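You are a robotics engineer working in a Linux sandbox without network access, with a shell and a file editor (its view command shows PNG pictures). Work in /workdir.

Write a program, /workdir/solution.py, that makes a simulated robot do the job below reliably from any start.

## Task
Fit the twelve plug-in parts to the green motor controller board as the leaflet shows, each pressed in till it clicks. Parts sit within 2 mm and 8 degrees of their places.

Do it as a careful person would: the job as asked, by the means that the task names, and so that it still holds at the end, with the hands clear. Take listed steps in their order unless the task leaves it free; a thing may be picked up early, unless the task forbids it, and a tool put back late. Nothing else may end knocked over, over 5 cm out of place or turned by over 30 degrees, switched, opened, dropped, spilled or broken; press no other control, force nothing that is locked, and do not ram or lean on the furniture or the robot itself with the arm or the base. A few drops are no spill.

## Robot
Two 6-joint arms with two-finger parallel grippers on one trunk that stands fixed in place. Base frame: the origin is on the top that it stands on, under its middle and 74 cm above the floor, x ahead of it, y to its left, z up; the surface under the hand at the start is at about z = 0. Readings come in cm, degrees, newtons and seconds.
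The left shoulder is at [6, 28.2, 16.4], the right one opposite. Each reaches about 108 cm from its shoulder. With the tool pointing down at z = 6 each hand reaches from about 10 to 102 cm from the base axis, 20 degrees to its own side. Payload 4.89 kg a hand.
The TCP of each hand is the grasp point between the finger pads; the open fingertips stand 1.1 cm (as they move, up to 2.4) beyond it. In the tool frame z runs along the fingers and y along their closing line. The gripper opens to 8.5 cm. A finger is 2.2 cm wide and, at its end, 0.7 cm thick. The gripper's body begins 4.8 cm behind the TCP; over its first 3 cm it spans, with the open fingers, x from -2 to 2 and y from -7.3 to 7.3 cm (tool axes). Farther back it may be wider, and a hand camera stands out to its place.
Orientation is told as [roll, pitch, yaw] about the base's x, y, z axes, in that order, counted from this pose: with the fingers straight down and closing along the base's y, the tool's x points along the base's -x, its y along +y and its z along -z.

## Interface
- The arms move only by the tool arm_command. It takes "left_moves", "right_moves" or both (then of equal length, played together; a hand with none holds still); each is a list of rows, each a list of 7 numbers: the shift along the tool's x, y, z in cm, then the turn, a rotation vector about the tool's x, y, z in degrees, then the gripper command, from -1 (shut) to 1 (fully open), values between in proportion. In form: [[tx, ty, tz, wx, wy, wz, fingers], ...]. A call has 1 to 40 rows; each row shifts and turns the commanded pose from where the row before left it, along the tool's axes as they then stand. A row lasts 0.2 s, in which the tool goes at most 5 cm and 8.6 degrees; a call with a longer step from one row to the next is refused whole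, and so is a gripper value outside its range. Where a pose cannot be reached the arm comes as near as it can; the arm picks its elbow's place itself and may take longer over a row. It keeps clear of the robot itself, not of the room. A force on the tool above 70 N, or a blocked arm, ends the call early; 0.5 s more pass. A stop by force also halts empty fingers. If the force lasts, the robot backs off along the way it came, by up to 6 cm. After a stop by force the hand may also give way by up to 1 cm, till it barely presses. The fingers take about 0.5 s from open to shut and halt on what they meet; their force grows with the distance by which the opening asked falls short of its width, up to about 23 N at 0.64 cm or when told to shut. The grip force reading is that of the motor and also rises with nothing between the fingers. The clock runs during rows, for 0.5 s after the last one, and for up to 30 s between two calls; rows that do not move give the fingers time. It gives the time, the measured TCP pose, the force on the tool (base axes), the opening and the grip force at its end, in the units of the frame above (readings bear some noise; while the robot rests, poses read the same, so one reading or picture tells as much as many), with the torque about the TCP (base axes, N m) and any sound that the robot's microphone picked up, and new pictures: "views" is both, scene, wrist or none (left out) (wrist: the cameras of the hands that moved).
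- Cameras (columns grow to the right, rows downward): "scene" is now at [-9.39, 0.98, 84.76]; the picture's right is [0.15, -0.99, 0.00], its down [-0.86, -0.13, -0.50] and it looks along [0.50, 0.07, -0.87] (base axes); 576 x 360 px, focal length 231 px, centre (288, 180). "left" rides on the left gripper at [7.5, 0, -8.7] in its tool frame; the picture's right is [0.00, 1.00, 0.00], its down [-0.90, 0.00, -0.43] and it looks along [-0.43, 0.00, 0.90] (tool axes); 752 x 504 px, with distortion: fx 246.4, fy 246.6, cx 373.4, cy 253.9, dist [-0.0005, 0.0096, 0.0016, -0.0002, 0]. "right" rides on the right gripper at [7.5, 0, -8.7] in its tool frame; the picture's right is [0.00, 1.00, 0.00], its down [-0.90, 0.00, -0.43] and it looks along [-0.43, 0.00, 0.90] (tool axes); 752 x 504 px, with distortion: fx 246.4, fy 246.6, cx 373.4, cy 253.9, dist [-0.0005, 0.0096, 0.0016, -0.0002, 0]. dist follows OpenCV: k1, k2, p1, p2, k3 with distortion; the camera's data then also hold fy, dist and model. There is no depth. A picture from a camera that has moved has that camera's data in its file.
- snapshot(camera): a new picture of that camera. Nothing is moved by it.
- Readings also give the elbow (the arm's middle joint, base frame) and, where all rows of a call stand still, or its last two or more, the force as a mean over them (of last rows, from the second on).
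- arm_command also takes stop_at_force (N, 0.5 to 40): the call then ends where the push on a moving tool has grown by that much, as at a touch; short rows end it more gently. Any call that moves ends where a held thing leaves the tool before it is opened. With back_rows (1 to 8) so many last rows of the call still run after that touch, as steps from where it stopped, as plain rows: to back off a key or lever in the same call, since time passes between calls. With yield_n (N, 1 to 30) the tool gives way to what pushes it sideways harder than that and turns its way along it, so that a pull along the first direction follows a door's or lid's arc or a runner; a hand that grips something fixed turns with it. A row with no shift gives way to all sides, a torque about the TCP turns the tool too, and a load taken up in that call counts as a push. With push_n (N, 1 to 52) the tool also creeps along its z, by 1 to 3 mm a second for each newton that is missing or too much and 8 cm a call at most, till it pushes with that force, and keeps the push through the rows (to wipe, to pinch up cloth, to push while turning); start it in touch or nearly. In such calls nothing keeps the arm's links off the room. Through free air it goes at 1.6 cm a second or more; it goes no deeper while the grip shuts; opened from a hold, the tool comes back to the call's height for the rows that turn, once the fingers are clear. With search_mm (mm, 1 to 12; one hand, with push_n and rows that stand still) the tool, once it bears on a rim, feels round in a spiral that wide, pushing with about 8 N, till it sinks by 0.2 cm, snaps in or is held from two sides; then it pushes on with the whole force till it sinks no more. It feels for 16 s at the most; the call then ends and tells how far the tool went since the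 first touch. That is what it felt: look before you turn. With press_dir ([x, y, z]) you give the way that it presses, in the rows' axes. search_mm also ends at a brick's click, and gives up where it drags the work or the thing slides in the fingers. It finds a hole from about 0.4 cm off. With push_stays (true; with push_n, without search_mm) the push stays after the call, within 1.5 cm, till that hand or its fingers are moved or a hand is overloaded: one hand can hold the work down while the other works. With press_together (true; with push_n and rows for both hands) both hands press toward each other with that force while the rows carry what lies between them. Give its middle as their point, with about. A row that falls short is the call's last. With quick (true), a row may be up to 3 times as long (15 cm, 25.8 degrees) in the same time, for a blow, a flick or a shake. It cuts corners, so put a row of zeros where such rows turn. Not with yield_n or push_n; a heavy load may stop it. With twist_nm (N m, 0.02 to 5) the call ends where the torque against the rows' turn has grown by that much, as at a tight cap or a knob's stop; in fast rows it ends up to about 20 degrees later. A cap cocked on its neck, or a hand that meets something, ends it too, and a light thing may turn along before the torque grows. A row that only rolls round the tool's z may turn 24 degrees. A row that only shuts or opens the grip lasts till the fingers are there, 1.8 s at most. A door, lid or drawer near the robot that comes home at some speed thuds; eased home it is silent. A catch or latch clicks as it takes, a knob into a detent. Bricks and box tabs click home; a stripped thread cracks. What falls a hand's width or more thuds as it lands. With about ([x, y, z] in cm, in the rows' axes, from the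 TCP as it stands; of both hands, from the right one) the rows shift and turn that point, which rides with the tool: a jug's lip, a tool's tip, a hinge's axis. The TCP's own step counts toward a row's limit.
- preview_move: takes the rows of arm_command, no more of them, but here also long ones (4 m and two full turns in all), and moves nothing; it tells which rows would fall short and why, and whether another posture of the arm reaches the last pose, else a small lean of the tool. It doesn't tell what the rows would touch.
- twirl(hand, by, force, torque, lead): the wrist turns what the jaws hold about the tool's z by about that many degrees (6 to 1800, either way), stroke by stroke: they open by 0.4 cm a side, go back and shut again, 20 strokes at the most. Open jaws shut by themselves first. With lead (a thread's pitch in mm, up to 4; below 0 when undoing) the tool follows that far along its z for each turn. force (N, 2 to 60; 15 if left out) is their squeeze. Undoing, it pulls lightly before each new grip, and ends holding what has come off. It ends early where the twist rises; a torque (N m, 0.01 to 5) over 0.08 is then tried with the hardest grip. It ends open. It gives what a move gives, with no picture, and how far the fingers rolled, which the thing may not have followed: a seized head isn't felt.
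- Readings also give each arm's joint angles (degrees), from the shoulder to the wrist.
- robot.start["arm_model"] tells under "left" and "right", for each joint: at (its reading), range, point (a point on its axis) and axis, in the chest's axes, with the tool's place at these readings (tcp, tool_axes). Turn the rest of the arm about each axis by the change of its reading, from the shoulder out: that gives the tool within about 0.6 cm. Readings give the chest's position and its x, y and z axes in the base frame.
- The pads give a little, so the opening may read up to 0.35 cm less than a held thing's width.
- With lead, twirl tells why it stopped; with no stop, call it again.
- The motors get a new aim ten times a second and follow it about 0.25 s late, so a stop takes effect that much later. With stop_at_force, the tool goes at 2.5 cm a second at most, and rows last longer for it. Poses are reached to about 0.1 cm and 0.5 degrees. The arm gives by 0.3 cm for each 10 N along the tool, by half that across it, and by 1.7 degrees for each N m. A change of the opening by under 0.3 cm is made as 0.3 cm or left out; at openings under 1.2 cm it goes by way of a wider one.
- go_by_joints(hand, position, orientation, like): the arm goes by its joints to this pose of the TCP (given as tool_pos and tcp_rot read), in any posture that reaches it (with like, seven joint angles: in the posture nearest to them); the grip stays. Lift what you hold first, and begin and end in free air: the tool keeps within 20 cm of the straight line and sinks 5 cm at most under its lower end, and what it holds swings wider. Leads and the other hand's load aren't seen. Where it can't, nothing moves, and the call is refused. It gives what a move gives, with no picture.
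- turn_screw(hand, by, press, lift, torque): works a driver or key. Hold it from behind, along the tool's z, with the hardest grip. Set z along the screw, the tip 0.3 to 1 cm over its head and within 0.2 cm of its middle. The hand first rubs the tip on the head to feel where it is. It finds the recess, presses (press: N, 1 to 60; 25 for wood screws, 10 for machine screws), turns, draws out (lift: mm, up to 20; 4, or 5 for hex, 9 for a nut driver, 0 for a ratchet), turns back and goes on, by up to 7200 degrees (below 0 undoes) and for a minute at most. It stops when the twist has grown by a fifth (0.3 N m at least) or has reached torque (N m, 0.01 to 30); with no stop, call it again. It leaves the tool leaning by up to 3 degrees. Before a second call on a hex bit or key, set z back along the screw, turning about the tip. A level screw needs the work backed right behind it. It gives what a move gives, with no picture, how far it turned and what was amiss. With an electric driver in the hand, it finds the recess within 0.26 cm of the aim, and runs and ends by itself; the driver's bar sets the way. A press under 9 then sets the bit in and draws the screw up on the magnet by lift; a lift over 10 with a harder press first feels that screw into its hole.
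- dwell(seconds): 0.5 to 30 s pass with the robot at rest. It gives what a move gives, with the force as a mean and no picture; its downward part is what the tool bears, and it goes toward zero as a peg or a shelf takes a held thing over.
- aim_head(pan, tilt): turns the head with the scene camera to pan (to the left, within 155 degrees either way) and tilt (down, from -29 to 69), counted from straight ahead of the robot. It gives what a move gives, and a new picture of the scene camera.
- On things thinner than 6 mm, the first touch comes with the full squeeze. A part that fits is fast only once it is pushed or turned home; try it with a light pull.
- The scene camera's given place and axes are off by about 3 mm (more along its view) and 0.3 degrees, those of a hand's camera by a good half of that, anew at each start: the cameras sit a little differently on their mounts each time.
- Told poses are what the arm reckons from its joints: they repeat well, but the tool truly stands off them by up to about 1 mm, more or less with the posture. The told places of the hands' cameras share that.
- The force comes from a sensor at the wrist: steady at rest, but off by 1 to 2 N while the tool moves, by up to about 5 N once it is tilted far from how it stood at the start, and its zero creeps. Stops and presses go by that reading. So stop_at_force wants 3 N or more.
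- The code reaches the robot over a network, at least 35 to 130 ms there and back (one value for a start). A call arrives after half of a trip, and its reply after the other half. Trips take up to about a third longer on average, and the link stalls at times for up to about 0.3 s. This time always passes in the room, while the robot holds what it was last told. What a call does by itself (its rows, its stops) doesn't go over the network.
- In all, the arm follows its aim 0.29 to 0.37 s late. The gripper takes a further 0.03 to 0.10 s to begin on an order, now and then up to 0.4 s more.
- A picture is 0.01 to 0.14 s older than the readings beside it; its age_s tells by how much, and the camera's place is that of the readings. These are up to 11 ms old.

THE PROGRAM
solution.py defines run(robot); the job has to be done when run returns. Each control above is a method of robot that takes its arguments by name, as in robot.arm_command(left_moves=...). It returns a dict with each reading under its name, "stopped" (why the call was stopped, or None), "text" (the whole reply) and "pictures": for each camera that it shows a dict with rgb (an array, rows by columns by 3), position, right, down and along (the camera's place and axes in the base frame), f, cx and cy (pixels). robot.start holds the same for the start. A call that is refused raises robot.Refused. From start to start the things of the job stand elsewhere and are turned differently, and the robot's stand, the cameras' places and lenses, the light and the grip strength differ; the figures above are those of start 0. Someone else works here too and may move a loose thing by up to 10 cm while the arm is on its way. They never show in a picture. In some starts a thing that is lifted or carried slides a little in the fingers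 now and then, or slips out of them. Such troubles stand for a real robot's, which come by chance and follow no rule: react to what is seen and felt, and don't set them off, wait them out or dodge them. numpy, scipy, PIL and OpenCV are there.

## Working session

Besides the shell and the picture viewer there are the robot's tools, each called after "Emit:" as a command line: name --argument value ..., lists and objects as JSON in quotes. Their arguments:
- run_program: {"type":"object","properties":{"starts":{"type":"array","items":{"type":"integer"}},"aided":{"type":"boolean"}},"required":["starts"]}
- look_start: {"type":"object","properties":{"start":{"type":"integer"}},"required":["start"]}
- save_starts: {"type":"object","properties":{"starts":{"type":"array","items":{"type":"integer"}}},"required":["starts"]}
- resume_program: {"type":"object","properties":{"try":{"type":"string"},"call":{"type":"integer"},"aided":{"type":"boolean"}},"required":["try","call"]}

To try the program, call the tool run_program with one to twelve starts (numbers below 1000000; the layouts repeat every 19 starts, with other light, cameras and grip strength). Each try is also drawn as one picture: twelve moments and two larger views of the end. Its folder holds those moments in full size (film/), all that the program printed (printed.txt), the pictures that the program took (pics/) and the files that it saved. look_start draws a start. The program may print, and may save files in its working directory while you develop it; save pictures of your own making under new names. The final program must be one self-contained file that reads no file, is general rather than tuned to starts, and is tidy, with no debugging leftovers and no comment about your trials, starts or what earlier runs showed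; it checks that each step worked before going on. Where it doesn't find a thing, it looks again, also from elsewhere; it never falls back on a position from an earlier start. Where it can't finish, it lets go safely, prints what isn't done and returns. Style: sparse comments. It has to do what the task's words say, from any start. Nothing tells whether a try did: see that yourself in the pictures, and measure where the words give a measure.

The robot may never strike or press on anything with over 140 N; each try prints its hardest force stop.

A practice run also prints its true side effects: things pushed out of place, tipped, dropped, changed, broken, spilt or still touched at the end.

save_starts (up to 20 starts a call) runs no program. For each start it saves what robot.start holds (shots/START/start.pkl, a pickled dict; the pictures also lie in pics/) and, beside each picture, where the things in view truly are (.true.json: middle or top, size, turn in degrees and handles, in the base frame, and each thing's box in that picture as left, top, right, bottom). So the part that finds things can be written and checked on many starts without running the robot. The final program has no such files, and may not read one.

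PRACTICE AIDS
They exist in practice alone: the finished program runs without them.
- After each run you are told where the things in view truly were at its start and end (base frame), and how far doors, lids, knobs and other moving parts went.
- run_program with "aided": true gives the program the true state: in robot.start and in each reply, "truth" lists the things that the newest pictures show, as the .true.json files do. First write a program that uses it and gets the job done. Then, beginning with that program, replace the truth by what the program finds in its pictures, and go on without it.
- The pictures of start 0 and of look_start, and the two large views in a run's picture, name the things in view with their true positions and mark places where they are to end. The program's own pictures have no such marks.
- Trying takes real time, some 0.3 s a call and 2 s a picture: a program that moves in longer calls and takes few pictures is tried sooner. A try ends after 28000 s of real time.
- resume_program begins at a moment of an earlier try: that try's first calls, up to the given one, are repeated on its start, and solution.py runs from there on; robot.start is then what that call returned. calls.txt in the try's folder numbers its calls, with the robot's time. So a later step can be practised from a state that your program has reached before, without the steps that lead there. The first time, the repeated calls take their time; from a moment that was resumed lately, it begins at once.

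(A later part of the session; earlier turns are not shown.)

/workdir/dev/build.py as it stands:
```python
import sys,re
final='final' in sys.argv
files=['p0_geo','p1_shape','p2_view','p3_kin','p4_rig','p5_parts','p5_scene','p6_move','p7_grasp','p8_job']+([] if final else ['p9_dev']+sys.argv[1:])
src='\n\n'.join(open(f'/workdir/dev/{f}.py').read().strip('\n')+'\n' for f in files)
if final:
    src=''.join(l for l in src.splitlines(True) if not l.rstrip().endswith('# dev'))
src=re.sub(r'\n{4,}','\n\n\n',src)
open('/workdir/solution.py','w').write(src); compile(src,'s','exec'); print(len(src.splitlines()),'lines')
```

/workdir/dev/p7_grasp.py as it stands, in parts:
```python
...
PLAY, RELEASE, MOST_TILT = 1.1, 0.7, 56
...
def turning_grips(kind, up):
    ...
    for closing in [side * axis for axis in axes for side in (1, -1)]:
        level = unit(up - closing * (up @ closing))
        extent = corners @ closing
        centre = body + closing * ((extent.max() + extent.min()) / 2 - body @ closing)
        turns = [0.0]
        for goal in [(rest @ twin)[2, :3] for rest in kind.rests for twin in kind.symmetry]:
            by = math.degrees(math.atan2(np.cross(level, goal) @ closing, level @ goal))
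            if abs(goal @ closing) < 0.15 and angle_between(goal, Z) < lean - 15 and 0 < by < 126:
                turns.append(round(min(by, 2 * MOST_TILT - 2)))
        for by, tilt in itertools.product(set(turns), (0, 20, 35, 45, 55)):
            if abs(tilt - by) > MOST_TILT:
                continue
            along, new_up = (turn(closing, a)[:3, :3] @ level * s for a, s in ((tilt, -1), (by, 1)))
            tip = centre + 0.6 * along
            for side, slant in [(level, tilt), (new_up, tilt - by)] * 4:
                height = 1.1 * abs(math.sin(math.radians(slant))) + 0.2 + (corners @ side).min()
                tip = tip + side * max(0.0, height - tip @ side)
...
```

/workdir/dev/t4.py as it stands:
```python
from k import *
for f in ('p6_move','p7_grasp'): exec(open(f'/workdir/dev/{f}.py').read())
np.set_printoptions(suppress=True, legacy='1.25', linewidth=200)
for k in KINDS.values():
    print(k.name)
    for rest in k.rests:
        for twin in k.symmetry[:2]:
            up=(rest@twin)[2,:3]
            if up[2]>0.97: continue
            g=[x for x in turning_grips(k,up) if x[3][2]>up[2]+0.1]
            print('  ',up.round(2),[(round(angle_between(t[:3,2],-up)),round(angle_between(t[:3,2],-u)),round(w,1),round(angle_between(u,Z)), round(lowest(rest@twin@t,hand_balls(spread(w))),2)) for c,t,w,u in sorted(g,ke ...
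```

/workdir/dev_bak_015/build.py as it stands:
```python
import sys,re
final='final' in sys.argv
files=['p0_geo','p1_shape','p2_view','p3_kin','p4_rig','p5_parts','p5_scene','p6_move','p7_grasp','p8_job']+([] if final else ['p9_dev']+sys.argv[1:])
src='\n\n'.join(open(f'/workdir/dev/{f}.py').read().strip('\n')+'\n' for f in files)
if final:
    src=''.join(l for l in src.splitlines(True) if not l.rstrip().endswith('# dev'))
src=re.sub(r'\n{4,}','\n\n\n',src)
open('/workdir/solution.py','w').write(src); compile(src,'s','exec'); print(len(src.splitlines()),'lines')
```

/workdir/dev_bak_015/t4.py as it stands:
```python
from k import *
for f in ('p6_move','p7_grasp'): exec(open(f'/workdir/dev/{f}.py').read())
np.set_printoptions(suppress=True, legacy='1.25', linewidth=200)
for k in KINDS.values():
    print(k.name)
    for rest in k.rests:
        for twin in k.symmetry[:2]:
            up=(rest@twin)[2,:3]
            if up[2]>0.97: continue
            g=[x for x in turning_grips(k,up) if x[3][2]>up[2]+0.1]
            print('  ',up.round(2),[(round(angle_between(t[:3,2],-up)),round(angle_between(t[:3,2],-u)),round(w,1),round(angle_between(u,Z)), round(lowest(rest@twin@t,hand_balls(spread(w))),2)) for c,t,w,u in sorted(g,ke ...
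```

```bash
    """The pose that much higher, shifted in the plane of the pads."""
    way = Z - pose[:3, 1] * pose[2, 1]
    return shift(*way * height / way[2]) @ pose


def spread(width):''')
sub('p7_grasp.py','''        self.pilot, self.scene = pilot, pilot.scene
''','''        self.pilot, self.scene = pilot, pilot.scene
        self.dead_ends = []
''')
between('p7_grasp.py','''        if seat is not None:
            slack = np.minimum''','    def fits_with','''        cost = np.repeat([c for c, _ in spots], 12) + self.pilot.effort(grip.hand, poses) + np.maximum(1.5 - slack, 0)
        if seat is not None:
            cost += self.cost_to_go_on(kind, poses @ inv(grip.tool), distances, seat)
        return [poses[i] for i in np.argsort(cost) if slack[i] > 0 and cost[i] < np.inf]

    def cost_to_go_on(self, kind, poses, distances, seat):
        """For each of some like poses of a part, how awkward its best useful grip is; infinite if none has room."""
        up = poses[0][2, :3]
        if up[2] > 0.97:
            grips = [Grip(hand, tool, width, None) for hand in HANDS for _, tool, width in fitting_grips(kind)]
            grips = [grip for grip in grips if self.fits_with(kind, grip, seat)]
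        else:
            useful = sorted((g for g in turning_grips(kind, up) if g[3][2] > up[2] + 0.1), key=lambda g: g[0])
            grips = [Grip(hand, *g[1:]) for hand in HANDS for g in useful[:4]]
        cost = np.full(len(poses), np.inf if grips else 0.0)
        for hand, tool, width, _ in grips:
            room = np.minimum(self.pilot.slack(hand, poses @ tool, hand_balls(spread(width)), distances) - 0.3,
                              body_room(hand, inverse(hand, poses @ tool), parked(PARKINGS[0])) - 2)
            cost = np.minimum(cost, np.where(room > 0, np.maximum(1.5 - room, 0) + stretch(hand, poses) / 2, np.inf))
        for end in self.dead_ends:
            cost += [(1.5 + 6 * kind.alike(pose, end)) * (gap(pose, end)[0] < 7) for pose in poses]
        return cost

''')
E
cat > p8_job.py <<'E'
# ---------------------------------------------------------------- the job

PRESS, HARD_PRESS = 34.0, 45.0
BOARD_LOOKS = ((-10, 10, -3), (-5, 12, 0), (-20, 14, -3))
Record = namedtuple('Record', 'hand parking view')


class Lost(Trouble):
    """A part is nowhere to be seen."""


class Job:
    def __init__(self, robot):
        self.rig, self.scene = Rig(robot), Scene()
        self.pilot = Pilot(self.rig, self.scene)
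        self.planner = Planner(self.pilot)
        self.plan = plan_of_assembly()
        self.kinds = list(dict.fromkeys(kind for kind, _, _ in self.plan))
        self.grip = self.picked = self.last_seen = None
        self.records, self.missed = [], []
        self.board_in_doubt = False

    # ---- getting to know the table

    def survey(self):
        rig, scene, pilot = self.rig, self.scene, self.pilot
        for hand in HANDS:
            rig.move(hand, [raised(rig.aim[hand], STAND_HEIGHT + 6)])
        for hand in HANDS * 2:
            centres, radii = place_balls(hand, rig.aim[hand][None], rig.joints(hand), hand_balls(OPEN))
            scene.assume_stands(max(54, (centres[..., 0] + radii).max() + 1))
            pilot.park(hand)
        views = []
        for stances in (((30, 40, 0, -12), (28, 14, 0, -8), (26, 14, -140, 0), (32, 28, 170, 0)),
                        ((38, 4, -30, 0), (38, 25, 40, 0), (20, 20, 20, -15))):
            for hand, (x, y, yaw, pitch) in itertools.product(HANDS, stances):
                side = -SIDE[hand]
                if pilot.bring(hand, tool_pose((x, side * y, STAND_HEIGHT + 5), side * yaw, pitch), OPEN):
                    views.append(pilot.look(hand))
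            error, board = min(map(board_outline, views), key=lambda found: found[0], default=(99, None))
            if error < 3:
                break
        else:
            raise Trouble('the board was not found')
        scene.board = board
        scene.find_stands()
        self.measure_board()
        scene.sightings = []
        for view in views:
            scene.note(view)
        self.records = self.view_board()

    def measure_board(self):
        """Finds the board's pose, and how each hand's camera sits on its mount, from close views."""
        rig, scene = self.rig, self.scene
        shots = []
        for hand in HANDS[::-1]:
            for height, yaw, back in ((15, 0, 0), (10, 90, 0), (10, -90, 0), (10, 0, 2), (13, 150, 3)):
                pose = tool_pose(scene.board[:3, 3] + (-back, 0, height), yaw)
                if self.pilot.slack(hand, [pose], hand_balls(OPEN))[0] > 1.5 and self.pilot.bring(hand, pose, OPEN):
                    shots.append((hand, self.pilot.look(hand)))
        if not shots:
            raise Trouble('the board cannot be looked at')
        views = [view for _, view in shots]

        def attempt(rough):
            def board(v):
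                return rough @ nudge([*v[:3], 0, 0, v[3]])

            def place(v, i):
                mount = v[4:16].reshape(2, 6)[HANDS.index(shots[i][0])]
                return inv(views[i].camera @ nudge(mount) @ shift(*v[16 + 3 * i:19 + 3 * i])) @ board(v)

            sigma = [0.5, 0.5, 0.03, 2] + [0.2, 0.2, 0.2, 0.25, 0.25, 0.25] * 2 + [0.03] * 3 * len(views)
            v, support = fit_edges(BOARD, views, place, sigma, (8, 8, 6, 4, 3, 2, 2, 1.5))
            return support, board(v), v[4:16].reshape(2, 6)

        support, scene.board, mounts = max((attempt(scene.board @ turn(Z, a)) for a in (0, 180)), key=lambda a: a[0])
        print('board', len(shots), round(support, 2), scene.board[:3, 3].round(2), round(heading(scene.board[:3, 0]), 2), mounts.round(2).tolist())  # dev
        if support < 0.25:
            raise Trouble('the board was not made out')
        rig.mount = {hand: nudge(mount) for hand, mount in zip(HANDS, mounts)}

    def view_board(self):
        """Records of how the whole board looks from four sides."""
        pilot, records = self.pilot, []
        for _ in range(4):
            view = pilot.look_at(self.scene.board[:3, 3] + RIM * Z, [record.view for record in records], BOARD_LOOKS)
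            records.append(Record(pilot.hand, self.rig.joints(other(pilot.hand))[0], view))
        return records

    # ---- finding a part

    def likeliest(self, kind, tried, limit):
        def cost(sighting):
            aside = np.linalg.norm(sighting.point - self.scene.board[:3, 3])
            rival = min(misfit(k, sighting) for k in self.kinds)
            return (misfit(kind, sighting) / math.sqrt(kind.areas.sum()) + 0.5 * (misfit(kind, sighting) - rival)
                    + max(0.0, aside - 50) / 15 + (self.scene.room_at(sighting.point)[0] < 0.7) * 0.3)

        fresh = [s for s in self.scene.sightings if all(np.linalg.norm(s.point - point) > 2 for point in tried)]
        best = min(fresh, key=cost, default=None)
        return best if best is not None and cost(best) < limit else None

    def glance(self, point):
        self.scene.start_afresh()
        with contextlib.suppress(Trouble):
            self.pilot.look_at(np.r_[point[:2], 1.0], stances=WIDE_LOOKS)

    def locate(self, kind):
        """Examines the likely things in turn; where none is the part, looks about, farther and farther."""
        tried = []
        vantages = lattice([8, 22, 36, 50], self.scene.board[1, 3] + np.arange(-40, 41, 20), [1.0])
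        start = self.last_seen
        for count in range(len(vantages) + 2):
            if count == 1:
                start = self.last_seen
                self.glance(start)
            elif count > 1:
                self.glance(sorted(vantages, key=lambda point: np.linalg.norm(point - start))[count - 2])
            while sighting := self.likeliest(kind, tried, min(0.6 + 0.05 * count, 1.2)):
                tried.append(sighting.point)
                if len(tried) == 1:
                    self.last_seen = sighting.point
                part = self.examine(kind, sighting.point)
                if part:
                    self.last_seen = part.centre
                    return part
        raise Lost(f'no {kind.name} was found')

    def examine(self, kind, point):
        """Looks at a thing from several sides till its pose is plain. None if it is not of this kind, or gone."""
        views, part = [], None
        self.scene.start_afresh()
        for _ in range(5):
            try:
                view = self.pilot.look_at(point, views)
            except Trouble:
                return part
            near = [s for s in blobs(view) if np.linalg.norm(s.point - point) < 2.2]
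            if near and not views:
                point = min(near, key=lambda s: misfit(kind, s)).point
            views.append(view)
            pose, margin = recognise(kind, views, point)
            print('  look', self.pilot.hand, point.round(1), 'up', pose[2, :3].round(1), 'margin', round(margin, 1), [round(share(kind, [v], pose), 2) for v in views])  # dev
            keep('look', kind, views, pose)  # dev
            part = Part(kind, pose, views)
            if share(kind, views, pose) < 0.4 or self.scene.room_at(part.centre)[0] < 0.2:
                return None
            if len(views) == 1 and not kind.areas[2:].any():
                rivals = [k for k in self.kinds if k is not kind and not k.areas[2:].any()]
                if any(agreement(k, views, recognise(k, views, point)[0])[0] > agreement(kind, views, pose)[0] + 0.4
                       for k in rivals):
                    return None
            point = part.centre
            if len(views) > 1 and margin > 0.3 * math.sqrt(kind.areas.sum()):
                break
        return part

    # ---- holding a part

    def pick(self, part, seat):
        """Takes the part with the best grip that can be reached, and lifts it. Returns whether there was one."""
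        rig, pilot, kind = self.rig, self.pilot, part.kind
        for grip in itertools.islice(self.planner.grips(part, seat), 12):
            hand, opening, pose = grip.hand, spread(grip.width), part.pose @ grip.tool
            hover = above(pose, hand_balls(opening))
            onward = [pose] + ([seat @ grip.tool] if grip.up is None else [])
            if pilot.parking_for(hand, onward)[1] < 1.2:
                onward = [pose]
            if pilot.bring(hand, hover, opening, onward) and rig.allows(hand, line(hover, pose)):
                break
        else:
            return False
        view = pilot.look(hand)
        settled, support = settle(kind, [view], part.pose)
        print('  pick', hand, 'tilt', round(angle_between(pose[:3, 2], -Z)), 'w', round(grip.width, 2), 'to', grip.up if grip.up is None else grip.up.round(1), 'share', round(share(kind, [view], part.pose), 2), 'support', round(support, 2), 'gap', np.round(gap(settled, part.pose, kind.shape.middle), 2))  # dev
        keep('pick', kind, [view], settled)  # dev
        if gap(settled, part.pose, kind.shape.middle)[0] > 0.35 or share(kind, [view], settled) + support < 0.3:
            raise Trouble(f'the {kind.name} has moved')
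        if grip.up is not None and grip.up[2] < part.up[2] + 0.1:
            self.planner.dead_ends.append(part.pose)
        part.views.append(view)
        part.pose = settle(kind, part.views, part.pose)[0]
        self.reach_down(hand, part.pose @ grip.tool, 0.1)
        miss = (inv(part.pose @ grip.tool) @ rig.tool(hand))[:3, 3]
        self.picked = grip.tool @ shift(miss[0], 0, miss[2])
        self.grip = grip._replace(tool=self.picked)
        rig.fingers(hand, 0)
        self.check_hold(kind)
        self.scene.forget(part.centre)
        self.lift(kind)
        self.sight_held(kind)
        return True

    def reach_down(self, hand, pose, leeway):
        """Lowers the open fingers round a part. They may touch something within the leeway of the pose."""
        rig = self.rig
        rig.move(hand, [drawn_back(pose, rig.aim[hand][2, 3] - pose[2, 3])])
        if rig.feel(hand, (pose - rig.aim[hand])[:3, 3], 6, 0.4):
            if rig.aim[hand][2, 3] > pose[2, 3] + leeway:
                raise Trouble('the fingers met something on the way down')
            rig.move(hand, [drawn_back(rig.aim[hand], 0.12)])
        rig.rest(hand)

    def lift(self, kind):
        hand = self.grip.hand
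        self.rig.move(hand, line(self.rig.aim[hand], above(self.rig.aim[hand], self.laden(kind)), 1.0))

    def check_hold(self, kind):
        if not -0.4 < self.rig.opening(self.grip.hand) - self.grip.width < 0.25:
            print('  width', self.rig.opening(self.grip.hand), round(self.grip.width, 2))  # dev
            raise Trouble(f'the {kind.name} is not in the fingers as it should be')

    def load(self, kind):
        return apply(inv(self.grip.tool), kind.shape.corners)

    def laden(self, kind):
        return with_load(hand_balls(self.grip.width), self.load(kind))

    def sight_held(self, kind):
        """Looks how the part sits in the fingers. Returns the view."""
        hand = self.grip.hand
        view = self.pilot.look(hand, [kind.shape.box(self.rig.aim[hand] @ inv(self.grip.tool), 0.8)])
        self.check_hold(kind)
        pose = pose_in_hand(kind, view, view.tool @ inv(self.picked))
        keep('held', kind, [view], (pose, view.tool @ inv(self.picked), true_held(self.rig, kind, view, view.tool @ inv(self.picked))))  # dev
        self.grip = self.grip._replace(tool=inv(pose) @ view.tool)
        return view

    def put_down(self, kind, distances, seat=None, blind=False):
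        """Sets the held part on a bare spot, turned as the grip intends or else as it hangs.

        blind: how it sits in the fingers is a guess.
        """
        rig, pilot, hand = self.rig, self.pilot, self.grip.hand
        spots = self.planner.open_spots(hand, kind, rig.aim[hand][:3, 3], distances)
        hanging = -self.grip.tool[:3, 2]
        rests = [(rest @ twin)[2, :3] for rest in kind.rests for twin in kind.symmetry]
        rests.sort(key=lambda up: -up @ hanging)
        ups = [hanging] if blind else [self.grip.up] * (self.grip.up is not None) + rests[:2] + [hanging]
        taken = []
        for up, onward in itertools.product(ups, (seat, None)):
            for pose in self.planner.set_downs(kind, self.grip._replace(up=up), spots, distances, onward)[:30]:
                hover = shift(z=1.5 * blind) @ above(pose, self.laden(kind))
                if not (all(gap(pose, other_pose)[0] > 5 for other_pose in taken)
                        and pilot.make_way(hand, [hover, pose], empty=False)
                        and pilot.go(hand, hover, self.load(kind)) and rig.allows(hand, line(hover, pose))):
                    continue
                if not blind:
                    self.sight_held(kind)
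                    pose = level(kind, rig.aim[hand] @ inv(self.grip.tool), up) @ self.grip.tool
                    pose = shift(z=max(0.0, 0.1 - lowest(pose, hand_balls(self.grip.width)))) @ pose
                    rig.move(hand, [raised(pose, hover[2, 3])])
                floor = pose[2, 3] - (lowest(pose, hand_balls(self.grip.width)) if blind else 0.25)
                if rig.feel(hand, (0, 0, pose[2, 3] + 0.8 - rig.aim[hand][2, 3]), 4, 0.15 if blind else 0.4):
                    if not blind and len(taken) < 2:
                        taken.append(pose)
                        self.lift(kind)
                        continue
                else:
                    rig.feel(hand, (0, 0, floor - rig.aim[hand][2, 3]), 3.5)
                self.last_seen = apply(rig.tool(hand) @ inv(self.grip.tool), kind.shape.middle)
                print('  put', self.last_seen.round(2), 'tilt', round(angle_between(pose[:3, 2], -Z)), 'dz', (rig.tool(hand)[2, 3] - pose[2, 3]).round(2))  # dev
                self.let_go(PLAY + blind)
                self.scene.sightings.append(Sighting(self.last_seen, kind.areas, 0.0, True))
                return
        raise Trouble(f'found no place to put the {kind.name} down')

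    def let_go(self, play=PLAY):
        hand, self.grip = self.pilot.hand, None
        self.rig.fingers(hand, self.rig.opening(hand) + play)
        self.rig.move(hand, [shift(z=0.3) @ above(self.rig.aim[hand], hand_balls(self.rig.asked[hand]))])

    # ---- mishaps

    def recover(self, kind):
        """After a step that failed, gets the hand empty and clear."""
        rig, hand = self.rig, self.pilot.hand
        if self.grip is None:
            rig.move(hand, [above(rig.aim[hand], hand_balls(rig.opening(hand)))])
            return
        self.board_in_doubt = True
        if rig.opening(hand) > 0.3 and lowest(rig.aim[hand], hand_balls(self.grip.width)) > 1.5:
            self.lift(kind)
            self.put_down(kind, self.scene.distances(), blind=True)
        else:
            self.last_seen = rig.aim[hand][:3, 3] * (1, 1, 0) + Z
            self.let_go()
            self.glance(self.last_seen)

    def stray_on_board(self, kind):
        """The part, if it lies loose on the board or against it; found by what has changed since the records."""
        pilot, pairs = self.pilot, []
        for hand, parking, before in self.records:
            pilot.make_way(hand, [before.tool])
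            pilot.park(other(hand), parking)
            if pilot.bring(hand, before.tool, OPEN):
                pairs.append((before, pilot.look(hand)))
        keep('pairs', kind, [view for pair in pairs for view in pair], (self.scene.board, [(k.name, p) for k, p in self.scene.fitted], self.rig.state.get('truth')))  # dev
        pose = self.scene.stray(kind, pairs) if len(pairs) > 1 else None
        return None if pose is None else Part(kind, pose, [view for _, view in pairs])

    def snatch(self, part):
        """Moves a part that no proper grip can reach to the open mat."""
        rig, pilot, kind = self.rig, self.pilot, part.kind
        distances = self.scene.distances(part)
        for grip, opening in itertools.islice(self.planner.snatches(part, distances), 200):
            hand, pose = grip.hand, part.pose @ grip.tool
            hover = drawn_back(pose, max(3, CRUISE - lowest(pose, hand_balls(opening))))
            if (all(gap(pose, old)[0] > 0.6 or 25 < gap(pose, old)[1] < 155 for old in self.missed)
                    and pilot.bring(hand, hover, opening, [pose]) and rig.allows(hand, line(hover, pose))):
                break
        else:
            self.missed = []
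            raise Trouble(f'no way to take the {kind.name}')
        print('  snatch', hand, pose[:3, 3].round(1), 'w', round(grip.width, 1), round(opening, 1), 'tilt', round(angle_between(pose[:3, 2], -Z)), 'tip', (apply(pose, (0, 0, finger_reach(grip.width))) - part.centre).round(1))  # dev
        self.missed.append(pose)
        self.reach_down(hand, pose, 0.8)
        rig.fingers(hand, 0)
        print('  snatched', rig.opening(hand))  # dev
        self.grip = Grip(hand, inv(part.pose) @ rig.aim[hand], rig.opening(hand), None)
        if rig.opening(hand) < 0.3 or rig.tug(hand):
            self.let_go(opening - rig.opening(hand))
            raise Trouble(f'the {kind.name} did not come away')
        rig.move(hand, line(rig.aim[hand], shift(z=2) @ above(rig.aim[hand], self.laden(kind)), 1.0))
        self.scene.forget(part.centre)
        self.put_down(kind, distances, blind=True)
        self.missed = []

    # ---- fitting a part

    def seat_seen(self, view, place, kind):
        """The part's seat as this view shows it, from the edges of the board round about."""
        nearby = Shape([solid for solid in self.scene.solids()
                        if solid[3] == 'board' or np.linalg.norm(solid[0].mean(0) - place[:2]) < 9], 0.15)
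        view = copy.copy(view)
        view.blockers = [kind.shape.box(view.tool @ inv(self.grip.tool), 0.12)]
        seat = self.scene.board @ shift(*place)
        v, support = fit_edges(nearby, [view], lambda v, _: inv(view.camera) @ seat @ nudge(v) @ shift(*-place),
                               [0.1, 0.1, 0.05, 0.1, 0.1, 0.3])
        print('  seat', v.round(2), round(support, 2))  # dev
        return seat @ nudge(v) if support > 0.15 else seat

    def insert(self, kind, place):
        """Lines the held part up with its socket and presses it in till it clicks."""
        rig, pilot, hand = self.rig, self.pilot, self.grip.hand
        seat = self.scene.board @ shift(*place)
        entry = (4.4 if kind.seat > RIM else RIM) - kind.seat
        hover = shift(z=max(entry + 1.0, CRUISE + 0.1 - kind.seat)) @ seat @ self.grip.tool
        if not (pilot.make_way(hand, [hover, seat @ self.grip.tool], empty=False)
                and pilot.go(hand, hover, self.load(kind))):
            raise Trouble(f'no way to bring the {kind.name} to its socket')

        def offset():
            return (inv(seat) @ rig.tool(hand) @ inv(self.grip.tool))[:3, 3]

        for twist in (0, random.uniform(-2, 2)):
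            for _ in range(2):
                seat = self.seat_seen(self.sight_held(kind), place, kind)
                if not self.planner.fits_with(kind, self.grip, seat):
                    raise Trouble(f'the {kind.name} has slid too far in the fingers')
                rig.home_in(hand, shift(z=entry + 0.7) @ seat @ turn(Z, twist) @ self.grip.tool)
            print('  ready', offset().round(2))  # dev
            rig.heard = ''
            rig.feel(hand, (0, 0, -entry - 0.9), 4)
            print('  in', offset().round(2), rig.heard)  # dev
            clicked = rig.clicked() or rig.press(hand, PRESS, search_mm=3)
            print('  pressed', offset().round(2))  # dev
            for force in (PRESS, HARD_PRESS):
                if not clicked and offset()[2] < 0.35:
                    clicked = rig.press(hand, force)
                    print('  pressed', offset().round(2))  # dev
            if clicked or rig.tug(hand) and offset()[2] < 0.4:
                self.let_go(RELEASE)
                return
            print('!no click', kind.name)  # dev
            rig.move(hand, [shift(z=max(0.0, entry + 1.0 - offset()[2])) @ rig.aim[hand]])
        raise Trouble(f'the {kind.name} did not go in')

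    def is_seated(self, kind, place, views):
        seat = self.scene.board @ shift(*place)
        pose, support = settle(kind, views, seat, (0.15, 0.15, 0.15, 2, 2, 2))
        distance, angle = gap(pose, seat, kind.shape.middle)
        print('  seated', apply(inv(seat) @ pose, kind.shape.middle).round(2) - kind.shape.middle.round(2), round(angle, 1), 'support', round(support, 2), 'share', round(share(kind, views, pose), 2))  # dev
        keep('seated', kind, views, pose)  # dev
        return distance < 0.4 and angle < 8 and share(kind, views, pose) > 0.1

    def advance(self, kind, place):
        """Takes the part one step nearer to its seat. Returns whether it is in."""
        seat = self.scene.board @ shift(*place)
        if self.board_in_doubt:
            if part := self.stray_on_board(kind):
                self.snatch(part)
                return False
            self.board_in_doubt = False
        part = self.locate(kind)
        distances = self.scene.distances(part)
        if not self.pick(part, seat):
            self.snatch(part)
        elif self.grip.up is not None:
            self.put_down(kind, distances, seat)
        else:
            self.insert(kind, place)
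            records = self.view_board()
            if self.is_seated(kind, place, [record.view for record in records]):
                self.scene.fitted.append((kind, place))
                self.records = records
                return True
            print('!not seated', kind.name)  # dev
            self.board_in_doubt = True
        return False

    def assemble(self, kind, place):
        """Finds a part, stands it up and fits it, through any mishaps. Returns whether it is in."""
        self.last_seen, self.missed, self.planner.dead_ends = self.scene.board[:3, 3] + Z, [], []
        upset, searches = False, 0
        for _ in range(45):
            try:
                if upset:
                    self.recover(kind)
                upset = False
                if self.advance(kind, place):
                    return True
            except Lost:
                print('!lost', kind.name)  # dev
                searches, self.board_in_doubt = searches + 1, True
                if searches == 2:
                    break
            except Trouble as trouble:
                print('!' + str(trouble))  # dev
                upset = True
        self.board_in_doubt = False
        self.empty_hand(kind)
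        return False

    def empty_hand(self, kind):
        with contextlib.suppress(Trouble):
            self.recover(kind)
        if self.grip is not None:
            with contextlib.suppress(Trouble):
                self.rig.feel(self.grip.hand, (0, 0, -self.rig.aim[self.grip.hand][2, 3]), 4, 0.15)
                self.let_go()


def run(robot):
    job = Job(robot)
    try:
        job.survey()
    except Trouble as trouble:
        print(f'Nothing is fitted: {trouble}.')
        return
    left = []
    for kind, x, y in job.plan:
        print(kind.name, job.rig.state['time_s'])  # dev
        if not job.assemble(kind, np.array([x, y, kind.seat])):
            left.append(kind.name)
    with contextlib.suppress(Trouble):
        job.pilot.park(job.pilot.hand)
    print('Not fitted: ' + ', '.join(left) if left else 'All twelve parts are fitted.')
E
sed -i 's/^import copy/import contextlib\nimport copy/' p0_geo.py
sed -i 's/for twist in (0, random.uniform(-2, 2)):/for twist in (0, 1.5):/' p8_job.py
sed -i "s/'ot done' in l/'fitted' in l/" p9_dev.py
cat > d1.py <<'E'
# dev hook: drop each part over the board once or twice
_insert = Job.insert
DROPS = {}
RNG = np.random.default_rng()


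def dropping(self, kind, place):
    key = tuple(place)
    DROPS[key] = DROPS.get(key, 0) + 1
    if DROPS[key] > 1:
        return _insert(self, kind, place)
    hand = self.grip.hand
    for _ in range(20):
        at = place[:2] + RNG.normal(size=2) * (0.3 if RNG.random() < 0.25 else 4)
        at = np.clip(at, (-12, -8), (12, 8))
        hover = self.scene.board @ shift(*at, RNG.uniform(5.2, 6.6)) @ turn(Z, RNG.normal() * 20) @ self.grip.tool
        if self.pilot.slack(hand, [hover], self.laden(kind))[0] > 0.5 and self.pilot.make_way(hand, [hover], empty=False) and self.pilot.go(hand, hover, self.load(kind)):
            break
    self.rig.fingers(hand, self.rig.opening(hand) + 1.2)
    self.rig.fingers(hand, 0)
    raise Trouble('DROP ' + kind.name + str(at.round(1)))


Job.insert = dropping
E
python build.py d1; python t4.py | cut -c1-150 | head -70
```

```text
1987 lines
grey terminal block
   [0. 1. 0.] [(45, 45, 1.7, 0, 0.23), (55, 35, 1.7, 0, 0.22)]
   [-1.  0.  0.] [(45, 45, 1.4, 0, 0.23), (55, 35, 1.4, 0, 0.22)]
   [1. 0. 0.] [(45, 45, 1.4, 0, 0.23), (55, 35, 1.4, 0, 0.22)]
   [ 0. -1.  0.] [(45, 45, 1.7, 0, 0.24), (55, 35, 1.7, 0, 0.23)]
   [ 0.  0. -1.] [(45, 45, 1.7, 90, 0.23), (45, 45, 1.7, 90, 0.23), (45, 45, 1.4, 90, 0.22), (45, 45, 1.4, 90, 0.22), (55, 35, 1.7, 90, 0.22)]
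orange terminal block
   [0. 1. 0.] [(45, 45, 2.4, 0, 0.25), (55, 35, 2.4, 0, 0.24)]
   [-1.  0.  0.] [(45, 45, 1.4, 0, 0.23), (55, 35, 1.4, 0, 0.22)]
   [1. 0. 0.] [(45, 45, 1.4, 0, 0.23), (55, 35, 1.4, 0, 0.22)]
   [ 0. -1.  0.] [(45, 45, 2.4, 0, 0.26), (55, 35, 2.4, 0, 0.25)]
   [ 0.  0. -1.] [(45, 45, 2.4, 90, 0.25), (45, 45, 2.4, 90, 0.25), (45, 45, 1.4, 90, 0.22), (45, 45, 1.4, 90, 0.22), (55, 35, 2.4, 90, 0.24)]
green terminal block
   [0. 1. 0.] [(45, 45, 3.2, 0, 0.28), (55, 35, 3.2, 0, 0.26)]
   [-1.  0.  0.] [(45, 45, 1.4, 0, 0.42), (55, 35, 1.4, 0, 0.38)]
   [1. 0. 0.] [(45, 45, 1.4, 0, 0.42), (55, 35, 1.4, 0, 0.38)]
   [ 0. -1.  0.] [(45, 45, 3.2, 0, 0.29), (55, 35, 3.2, 0, 0.27)]
   [ 0.  0. -1.] [(45, 45, 3.2, 90, 0.28), (45, 45, 3.2, 90, 0.28), (45, 45, 1.4, 90, 0.22), (45, 45, 1.4, 90, 0.22), (55, 35, 3.2, 90, 0.26)]
yellow fuse
   [0. 1. 0.] [(45, 45, 1.5, 0, 0.23), (55, 35, 1.5, 0, 0.22)]
   [ 0. -1.  0.] [(45, 45, 1.5, 0, 0.23), (55, 35, 1.5, 0, 0.22)]
   [-1.  0.  0.] [(45, 45, 1.3, 0, 0.22), (55, 35, 1.3, 0, 0.22)]
   [1. 0. 0.] [(45, 45, 1.3, 0, 0.22), (55, 35, 1.3, 0, 0.22)]
   [ 0.  0. -1.] [(45, 45, 1.5, 90, 0.22), (45, 45, 1.5, 90, 0.22), (45, 45, 1.3, 90, 0.21), (45, 45, 1.3, 90, 0.21), (55, 35, 1.5, 90, 0.21)]
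   [ 0.  0. -1.] [(45, 45, 1.5, 90, 0.22), (45, 45, 1.5, 90, 0.22), (45, 45, 1.3, 90, 0.21), (45, 45, 1.3, 90, 0.21), (55, 35, 1.5, 90, 0.21)]
pink fuse
   [0. 1. 0.] [(45, 45, 1.5, 0, 0.23), (55, 35, 1.5, 0, 0.22)]
   [ 0. -1.  0.] [(45, 45, 1.5, 0, 0.23), (55, 35, 1.5, 0, 0.22)]
   [-1.  0.  0.] [(45, 45, 1.3, 0, 0.22), (55, 35, 1.3, 0, 0.22)]
   [1. 0. 0.] [(45, 45, 1.3, 0, 0.22), (55, 35, 1.3, 0, 0.22)]
   [ 0.  0. -1.] [(45, 45, 1.5, 90, 0.22), (45, 45, 1.5, 90, 0.22), (45, 45, 1.3, 90, 0.21), (45, 45, 1.3, 90, 0.21), (55, 35, 1.5, 90, 0.21)]
   [ 0.  0. -1.] [(45, 45, 1.5, 90, 0.22), (45, 45, 1.5, 90, 0.22), (45, 45, 1.3, 90, 0.21), (45, 45, 1.3, 90, 0.21), (55, 35, 1.5, 90, 0.21)]
processor module
   [0.93 0.   0.37] [(35, 33, 5.0, 0, 0.58), (45, 23, 5.0, 0, 0.5), (20, 48, 5.0, 0, 0.79), (55, 13, 5.0, 0, 0.4)]
   [-0.93  0.    0.37] [(35, 33, 5.0, 0, 0.58), (45, 23, 5.0, 0, 0.5), (20, 48, 5.0, 0, 0.79), (55, 13, 5.0, 0, 0.4)]
   [ 0.    1.   -0.08] [(45, 50, 2.7, 0, 1.31), (55, 40, 2.7, 0, 1.26)]
   [-0.86  0.   -0.5 ] [(35, 17, 5.0, 68, 0.39), (20, 32, 5.0, 68, 0.48), (45, 7, 5.0, 68, 0.36), (55, 3, 5.0, 68, 0.33)]
   [ 0.86  0.   -0.5 ] [(35, 17, 5.0, 68, 0.39), (20, 32, 5.0, 68, 0.48), (45, 7, 5.0, 68, 0.36), (55, 3, 5.0, 68, 0.33)]
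   [ 0.  0. -1.] [(45, 40, 2.7, 95, 0.27), (35, 50, 2.7, 95, 0.28), (55, 30, 2.7, 95, 0.26), (35, 25, 5.0, 120, 0.39), (35, 25, 5.0, 120, 0.39)]
motor driver
   [0.   0.85 0.52] [(35, 24, 2.1, 0, 0.43), (20, 39, 2.1, 0, 0.57), (45, 14, 2.1, 0, 0.33), (55, 4, 2.1, 0, 0.24)]
   [ 0.   -0.85  0.52] [(35, 24, 2.1, 0, 0.43), (20, 39, 2.1, 0, 0.57), (45, 14, 2.1, 0, 0.33), (55, 4, 2.1, 0, 0.24)]
   [ 0.    1.   -0.07] [(45, 49, 2.1, 0, 0.25), (55, 39, 2.1, 0, 0.24), (20, 15, 2.1, 59, 0.43), (35, 0, 2.1, 59, 0.26), (0, 35, 2.1, 59, 0.92)]
   [ 0.98  0.   -0.19] [(55, 46, 2.6, 0, 0.25)]
   [-0.98  0.   -0.19] [(55, 46, 2.6, 0, 0.25)]
   [ 0.   -0.88 -0.47] [(35, 24, 2.1, 59, 0.26), (20, 39, 2.1, 59, 0.41), (45, 14, 2.1, 59, 0.25), (55, 4, 2.1, 59, 0.24)]
   [ 0.   0.8 -0.6] [(35, 33, 2.1, 59, 0.31), (45, 23, 2.1, 59, 0.25), (20, 48, 2.1, 59, 0.53), (55, 13, 2.1, 59, 0.24), (20, 13, 2.1, 94, 0.43)]
   [ 0.  0. -1.] [(45, 41, 2.1, 94, 0.25), (35, 51, 2.1, 94, 0.3), (55, 31, 2.1, 94, 0.24), (45, 34, 2.6, 101, 0.32), (45, 34, 2.6, 101, 0.32)]
relay
   [0. 1. 0.] [(45, 45, 2.8, 0, 0.27), (55, 35, 2.8, 0, 0.26), (35, 55, 2.8, 0, 0.29)]
   [ 0. -1.  0.] [(45, 45, 2.8, 0, 0.27), (55, 35, 2.8, 0, 0.26), (35, 55, 2.8, 0, 0.29)]
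   [1. 0. 0.] [(45, 45, 2.1, 0, 0.25), (55, 35, 2.1, 0, 0.24), (35, 55, 2.1, 0, 0.34)]
   [-1. -0.  0.] [(45, 45, 2.1, 0, 0.25), (55, 35, 2.1, 0, 0.24), (35, 55, 2.1, 0, 0.34)]
   [ 0.  0. -1.] [(45, 45, 2.8, 90, 0.27), (45, 45, 2.8, 90, 0.27), (45, 45, 2.1, 90, 0.25), (45, 45, 2.1, 90, 0.25), (55, 35, 2.8, 90, 0.26)]
   [ 0.  0. -1.] [(45, 45, 2.8, 90, 0.27), (45, 45, 2.8, 90, 0.27), (45, 45, 2.1, 90, 0.25), (45, 45, 2.1, 90, 0.25), (55, 35, 2.8, 90, 0.26)]
display module
   [0.   0.84 0.54] [(35, 23, 7.6, 0, 0.93), (20, 38, 7.6, 0, 1.24), (45, 13, 7.6, 0, 0.73), (55, 3, 7.6, 0, 0.55)]
   [ 0.   -0.84  0.54] [(35, 23, 7.6, 0, 0.93), (20, 38, 7.6, 0, 1.24), (45, 13, 7.6, 0, 0.73), (55, 3, 7.6, 0, 0.55)]
   [ 0.  0. -1.] []
knob
   [-0.92  0.38  0.  ] [(45, 45, 2.2, 0, 0.25), (55, 35, 2.2, 0, 0.24)]
   [-0.79  0.61  0.  ] [(45, 45, 2.2, 0, 0.25), (55, 35, 2.2, 0, 0.24)]
   [ 0.  0. -1.] [(45, 45, 2.2, 90, 0.25), (45, 45, 2.2, 90, 0.25), (45, 45, 2.2, 90, 0.25), (45, 45, 2.2, 90, 0.25), (55, 35, 2.2, 90, 0.24)]
   [ 0.  0. -1.] [(45, 45, 2.2, 90, 0.25), (45, 45, 2.2, 90, 0.25), (45, 45, 2.2, 90, 0.25), (45, 45, 2.2, 90, 0.25), (55, 35, 2.2, 90, 0.24)]
```

```bash
cd /workdir/dev; python - <<'E'
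s=open('p7_grasp.py').read()
s=s.replace("turns.append(round(min(by, 2 * MOST_TILT - 2)))","turns += [round(min(by, most)) for most in (105, 110)]")
open('p7_grasp.py','w').write(s)
E
python t4.py | cut -c1-150 | sed -n '/display/,/knob/p'; python build.py d1
```

```text
display module
   [0.   0.84 0.54] [(35, 23, 7.6, 0, 0.93), (20, 38, 7.6, 0, 1.24), (45, 13, 7.6, 0, 0.73), (55, 3, 7.6, 0, 0.55)]
   [ 0.   -0.84  0.54] [(35, 23, 7.6, 0, 0.93), (20, 38, 7.6, 0, 1.24), (45, 13, 7.6, 0, 0.73), (55, 3, 7.6, 0, 0.55)]
   [ 0.  0. -1.] [(55, 50, 7.6, 75, 0.38), (55, 50, 7.6, 75, 0.38)]
knob
1987 lines
```

Emit:
run_program --starts '[8,9]' --aided true

```text
start 8: the program ran to its end; ended at 4686 s after 2958 calls; force stops 0; side effects: none; picture: runs/016_start8/film.png
truly, at the start (base frame, cm): green terminal block middle [22.5, -38.5, 0.7], turned 162.0 degrees; orange terminal block middle [9.4, 16.0, 0.7], turned -77.0 degrees; grey terminal block middle [40.8, -6.0, 0.7], turned 105.0 degrees; pink fuse middle [12.2, 5.5, 0.7], turned -2.0 degrees; yellow fuse middle [15.7, -20.3, 0.7], turned -106.0 degrees; white relay middle [3.3, 27.5, 1.1], turned -139.0 degrees; white relay middle [11.3, -4.2, 1.1], turned 43.0 degrees; purple motor driver middle [30.1, -25.7, 1.1], turned 87.0 degrees; purple motor driver middle [29.1, 27.3, 1.1], turned 76.0 degrees; blue processor module middle [28.6, -40.3, 0.8], turned -38.0 degrees; red display module middle [42.4, 25.7, 0.9], turned 22.0 degrees; black knob middle [16.5, 17.9, 0.9], turned -102.0 degrees; leaflet middle [55.0, -2.6, 13.3], turned -90.0 degrees; orange grip cover middle [37.8, -67.0, 1.0], turned -93.0 degrees; teal lithium cell middle [18.8, -65.8, 1.3], turned -90.0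 degrees; cream cell rest middle [18.8, -68.0, 0.5], turned -90.0 degrees
truly, at the end (base frame, cm): green terminal block middle [33.4, 7.8, 3.5], turned -90.0 degrees; orange terminal block middle [33.4, 3.0, 3.5], turned -90.0 degrees; grey terminal block middle [42.8, -17.2, 0.8], turned 106.0 degrees; pink fuse middle [33.4, -5.2, 3.5], turned -90.0 degrees; yellow fuse middle [33.4, -9.0, 3.5], turned -90.0 degrees; white relay middle [28.6, -9.0, 4.1], turned -90.0 degrees; white relay middle [28.6, -4.6, 4.1], turned -90.0 degrees; purple motor driver middle [28.6, 9.0, 3.5], turned -90.0 degrees; purple motor driver middle [28.6, 5.0, 3.5], turned -90.0 degrees; blue processor module middle [28.4, 0.4, 3.2], turned -90.0 degrees; red display module middle [23.2, 5.6, 3.3], turned -90.0 degrees; black knob middle [23.0, -3.4, 3.9], turned -108.0 degrees; orange grip cover middle [37.8, -67.0, 1.0], turned -93.0 degrees; teal lithium cell middle [18.8, -65.8, 1.3], turned -90.0 degrees; teal lithium cell middle [18.8, -70.2, 1.3], turned -90.0 degrees; cream cell rest middle [18.8, -68.0, 0.5], turned -90.0 degrees
193 !DROP grey terminal block[5.5 8. ] | 333 !lost grey terminal block | 452 !lost grey terminal block | 512 !DROP orange terminal block[-2.8  6. ] | 709 !DROP green terminal block[-9.  8.] | 946 !DROP yellow fuse[9.5 5.4] | 1209 !DROP pink fuse[5.1 5.4] | 1476 !DROP processor module[-4.1  6.9] | 1849 !DROP motor driver[-9.8 -8. ] | 1993 !DROP motor driver[-5.5  1.3] | 2254 !DROP relay[ 3.4 -6. ] | 2509 !DROP relay[8.5 1. ] | 2661 !DROP display module[-6.2 -4.7] | 2822 !DROP knob[ 3.3 -2.5] | 2958 Not fitted: grey terminal block

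start 9: the program ran to its end; ended at 9572 s after 5380 calls; force stops 0; side effects: none; picture: runs/016_start9/film.png
truly, at the start (base frame, cm): green terminal block middle [44.5, 9.4, 0.7], turned 25.0 degrees; orange terminal block middle [21.2, 11.1, 0.7], turned -51.0 degrees; grey terminal block middle [42.7, -5.3, 0.7], turned -161.0 degrees; pink fuse middle [31.9, 25.1, 0.7], turned 150.0 degrees; yellow fuse middle [44.4, -29.5, 0.7], turned -72.0 degrees; white relay middle [37.5, 29.6, 1.1], turned 167.0 degrees; white relay middle [41.9, -19.5, 1.1], turned 17.0 degrees; purple motor driver middle [15.7, -13.3, 1.1], turned 133.0 degrees; purple motor driver middle [40.7, 34.7, 1.1], turned -168.0 degrees; blue processor module middle [30.5, -28.4, 0.8], turned 37.0 degrees; red display module middle [17.9, -4.3, 0.9], turned 76.0 degrees; black knob middle [31.1, -13.6, 0.9], turned 21.0 degrees; leaflet middle [58.1, 14.3, 13.3], turned -91.0 degrees
truly, at the end (base frame, cm): green terminal block middle [38.4, 12.8, 3.5], turned -90.0 degrees; orange terminal block middle [38.4, 8.0, 3.5], turned -89.0 degrees; grey terminal block middle [48.1, 5.3, 0.8], turned 50.0 degrees; pink fuse middle [38.4, -0.2, 3.5], turned 90.0 degrees; yellow fuse middle [48.2, -0.8, 0.7], turned 31.0 degrees; white relay middle [33.6, -4.0, 4.1], turned 90.0 degrees; white relay middle [33.6, 0.4, 4.1], turned -90.0 degrees; purple motor driver middle [47.9, 18.0, 1.1], turned 25.0 degrees; purple motor driver middle [33.6, 14.0, 3.5], turned -90.0 degrees; blue processor module middle [33.4, 5.4, 3.2], turned -90.0 degrees; red display module middle [28.2, 10.6, 3.3], turned -90.0 degrees; black knob middle [28.0, 1.6, 3.9], turned 33.0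 degrees; teal lithium cell middle [23.8, -60.8, 1.3], turned -90.0 degrees; teal lithium cell middle [23.8, -65.2, 1.3], turned -90.0 degrees; orange grip cover middle [42.8, -62.0, 1.0], turned -93.0 degrees; cream cell rest middle [23.8, -63.0, 0.5], turned -90.0 degrees
er | 4196 !no way to take the motor driver | 4259 !DROP relay[2.7 7.2] | 4307 !the left arm stopped: stopped in row 17 (left hand): the held th | 4493 !DROP relay[12.   2.6] | 4714 !DROP display module[-2.4 -2.9] | 4765 !the left arm stopped: stopped in row 33 (left hand): the held th | 4928 !DROP knob[ 6.2 -2.2] | 4959 !the fingers met something on the way down | 4983 !the fingers met something on the way down | 5078 !the knob is not in the fingers as it should be | 5137 !the knob is not in the fingers as it should be | 5196 !the knob is not in the fingers as it should be | 5255 !the knob is not in the fingers as it should be | 5380 Not fitted: grey terminal block, yellow fuse, motor driver
```

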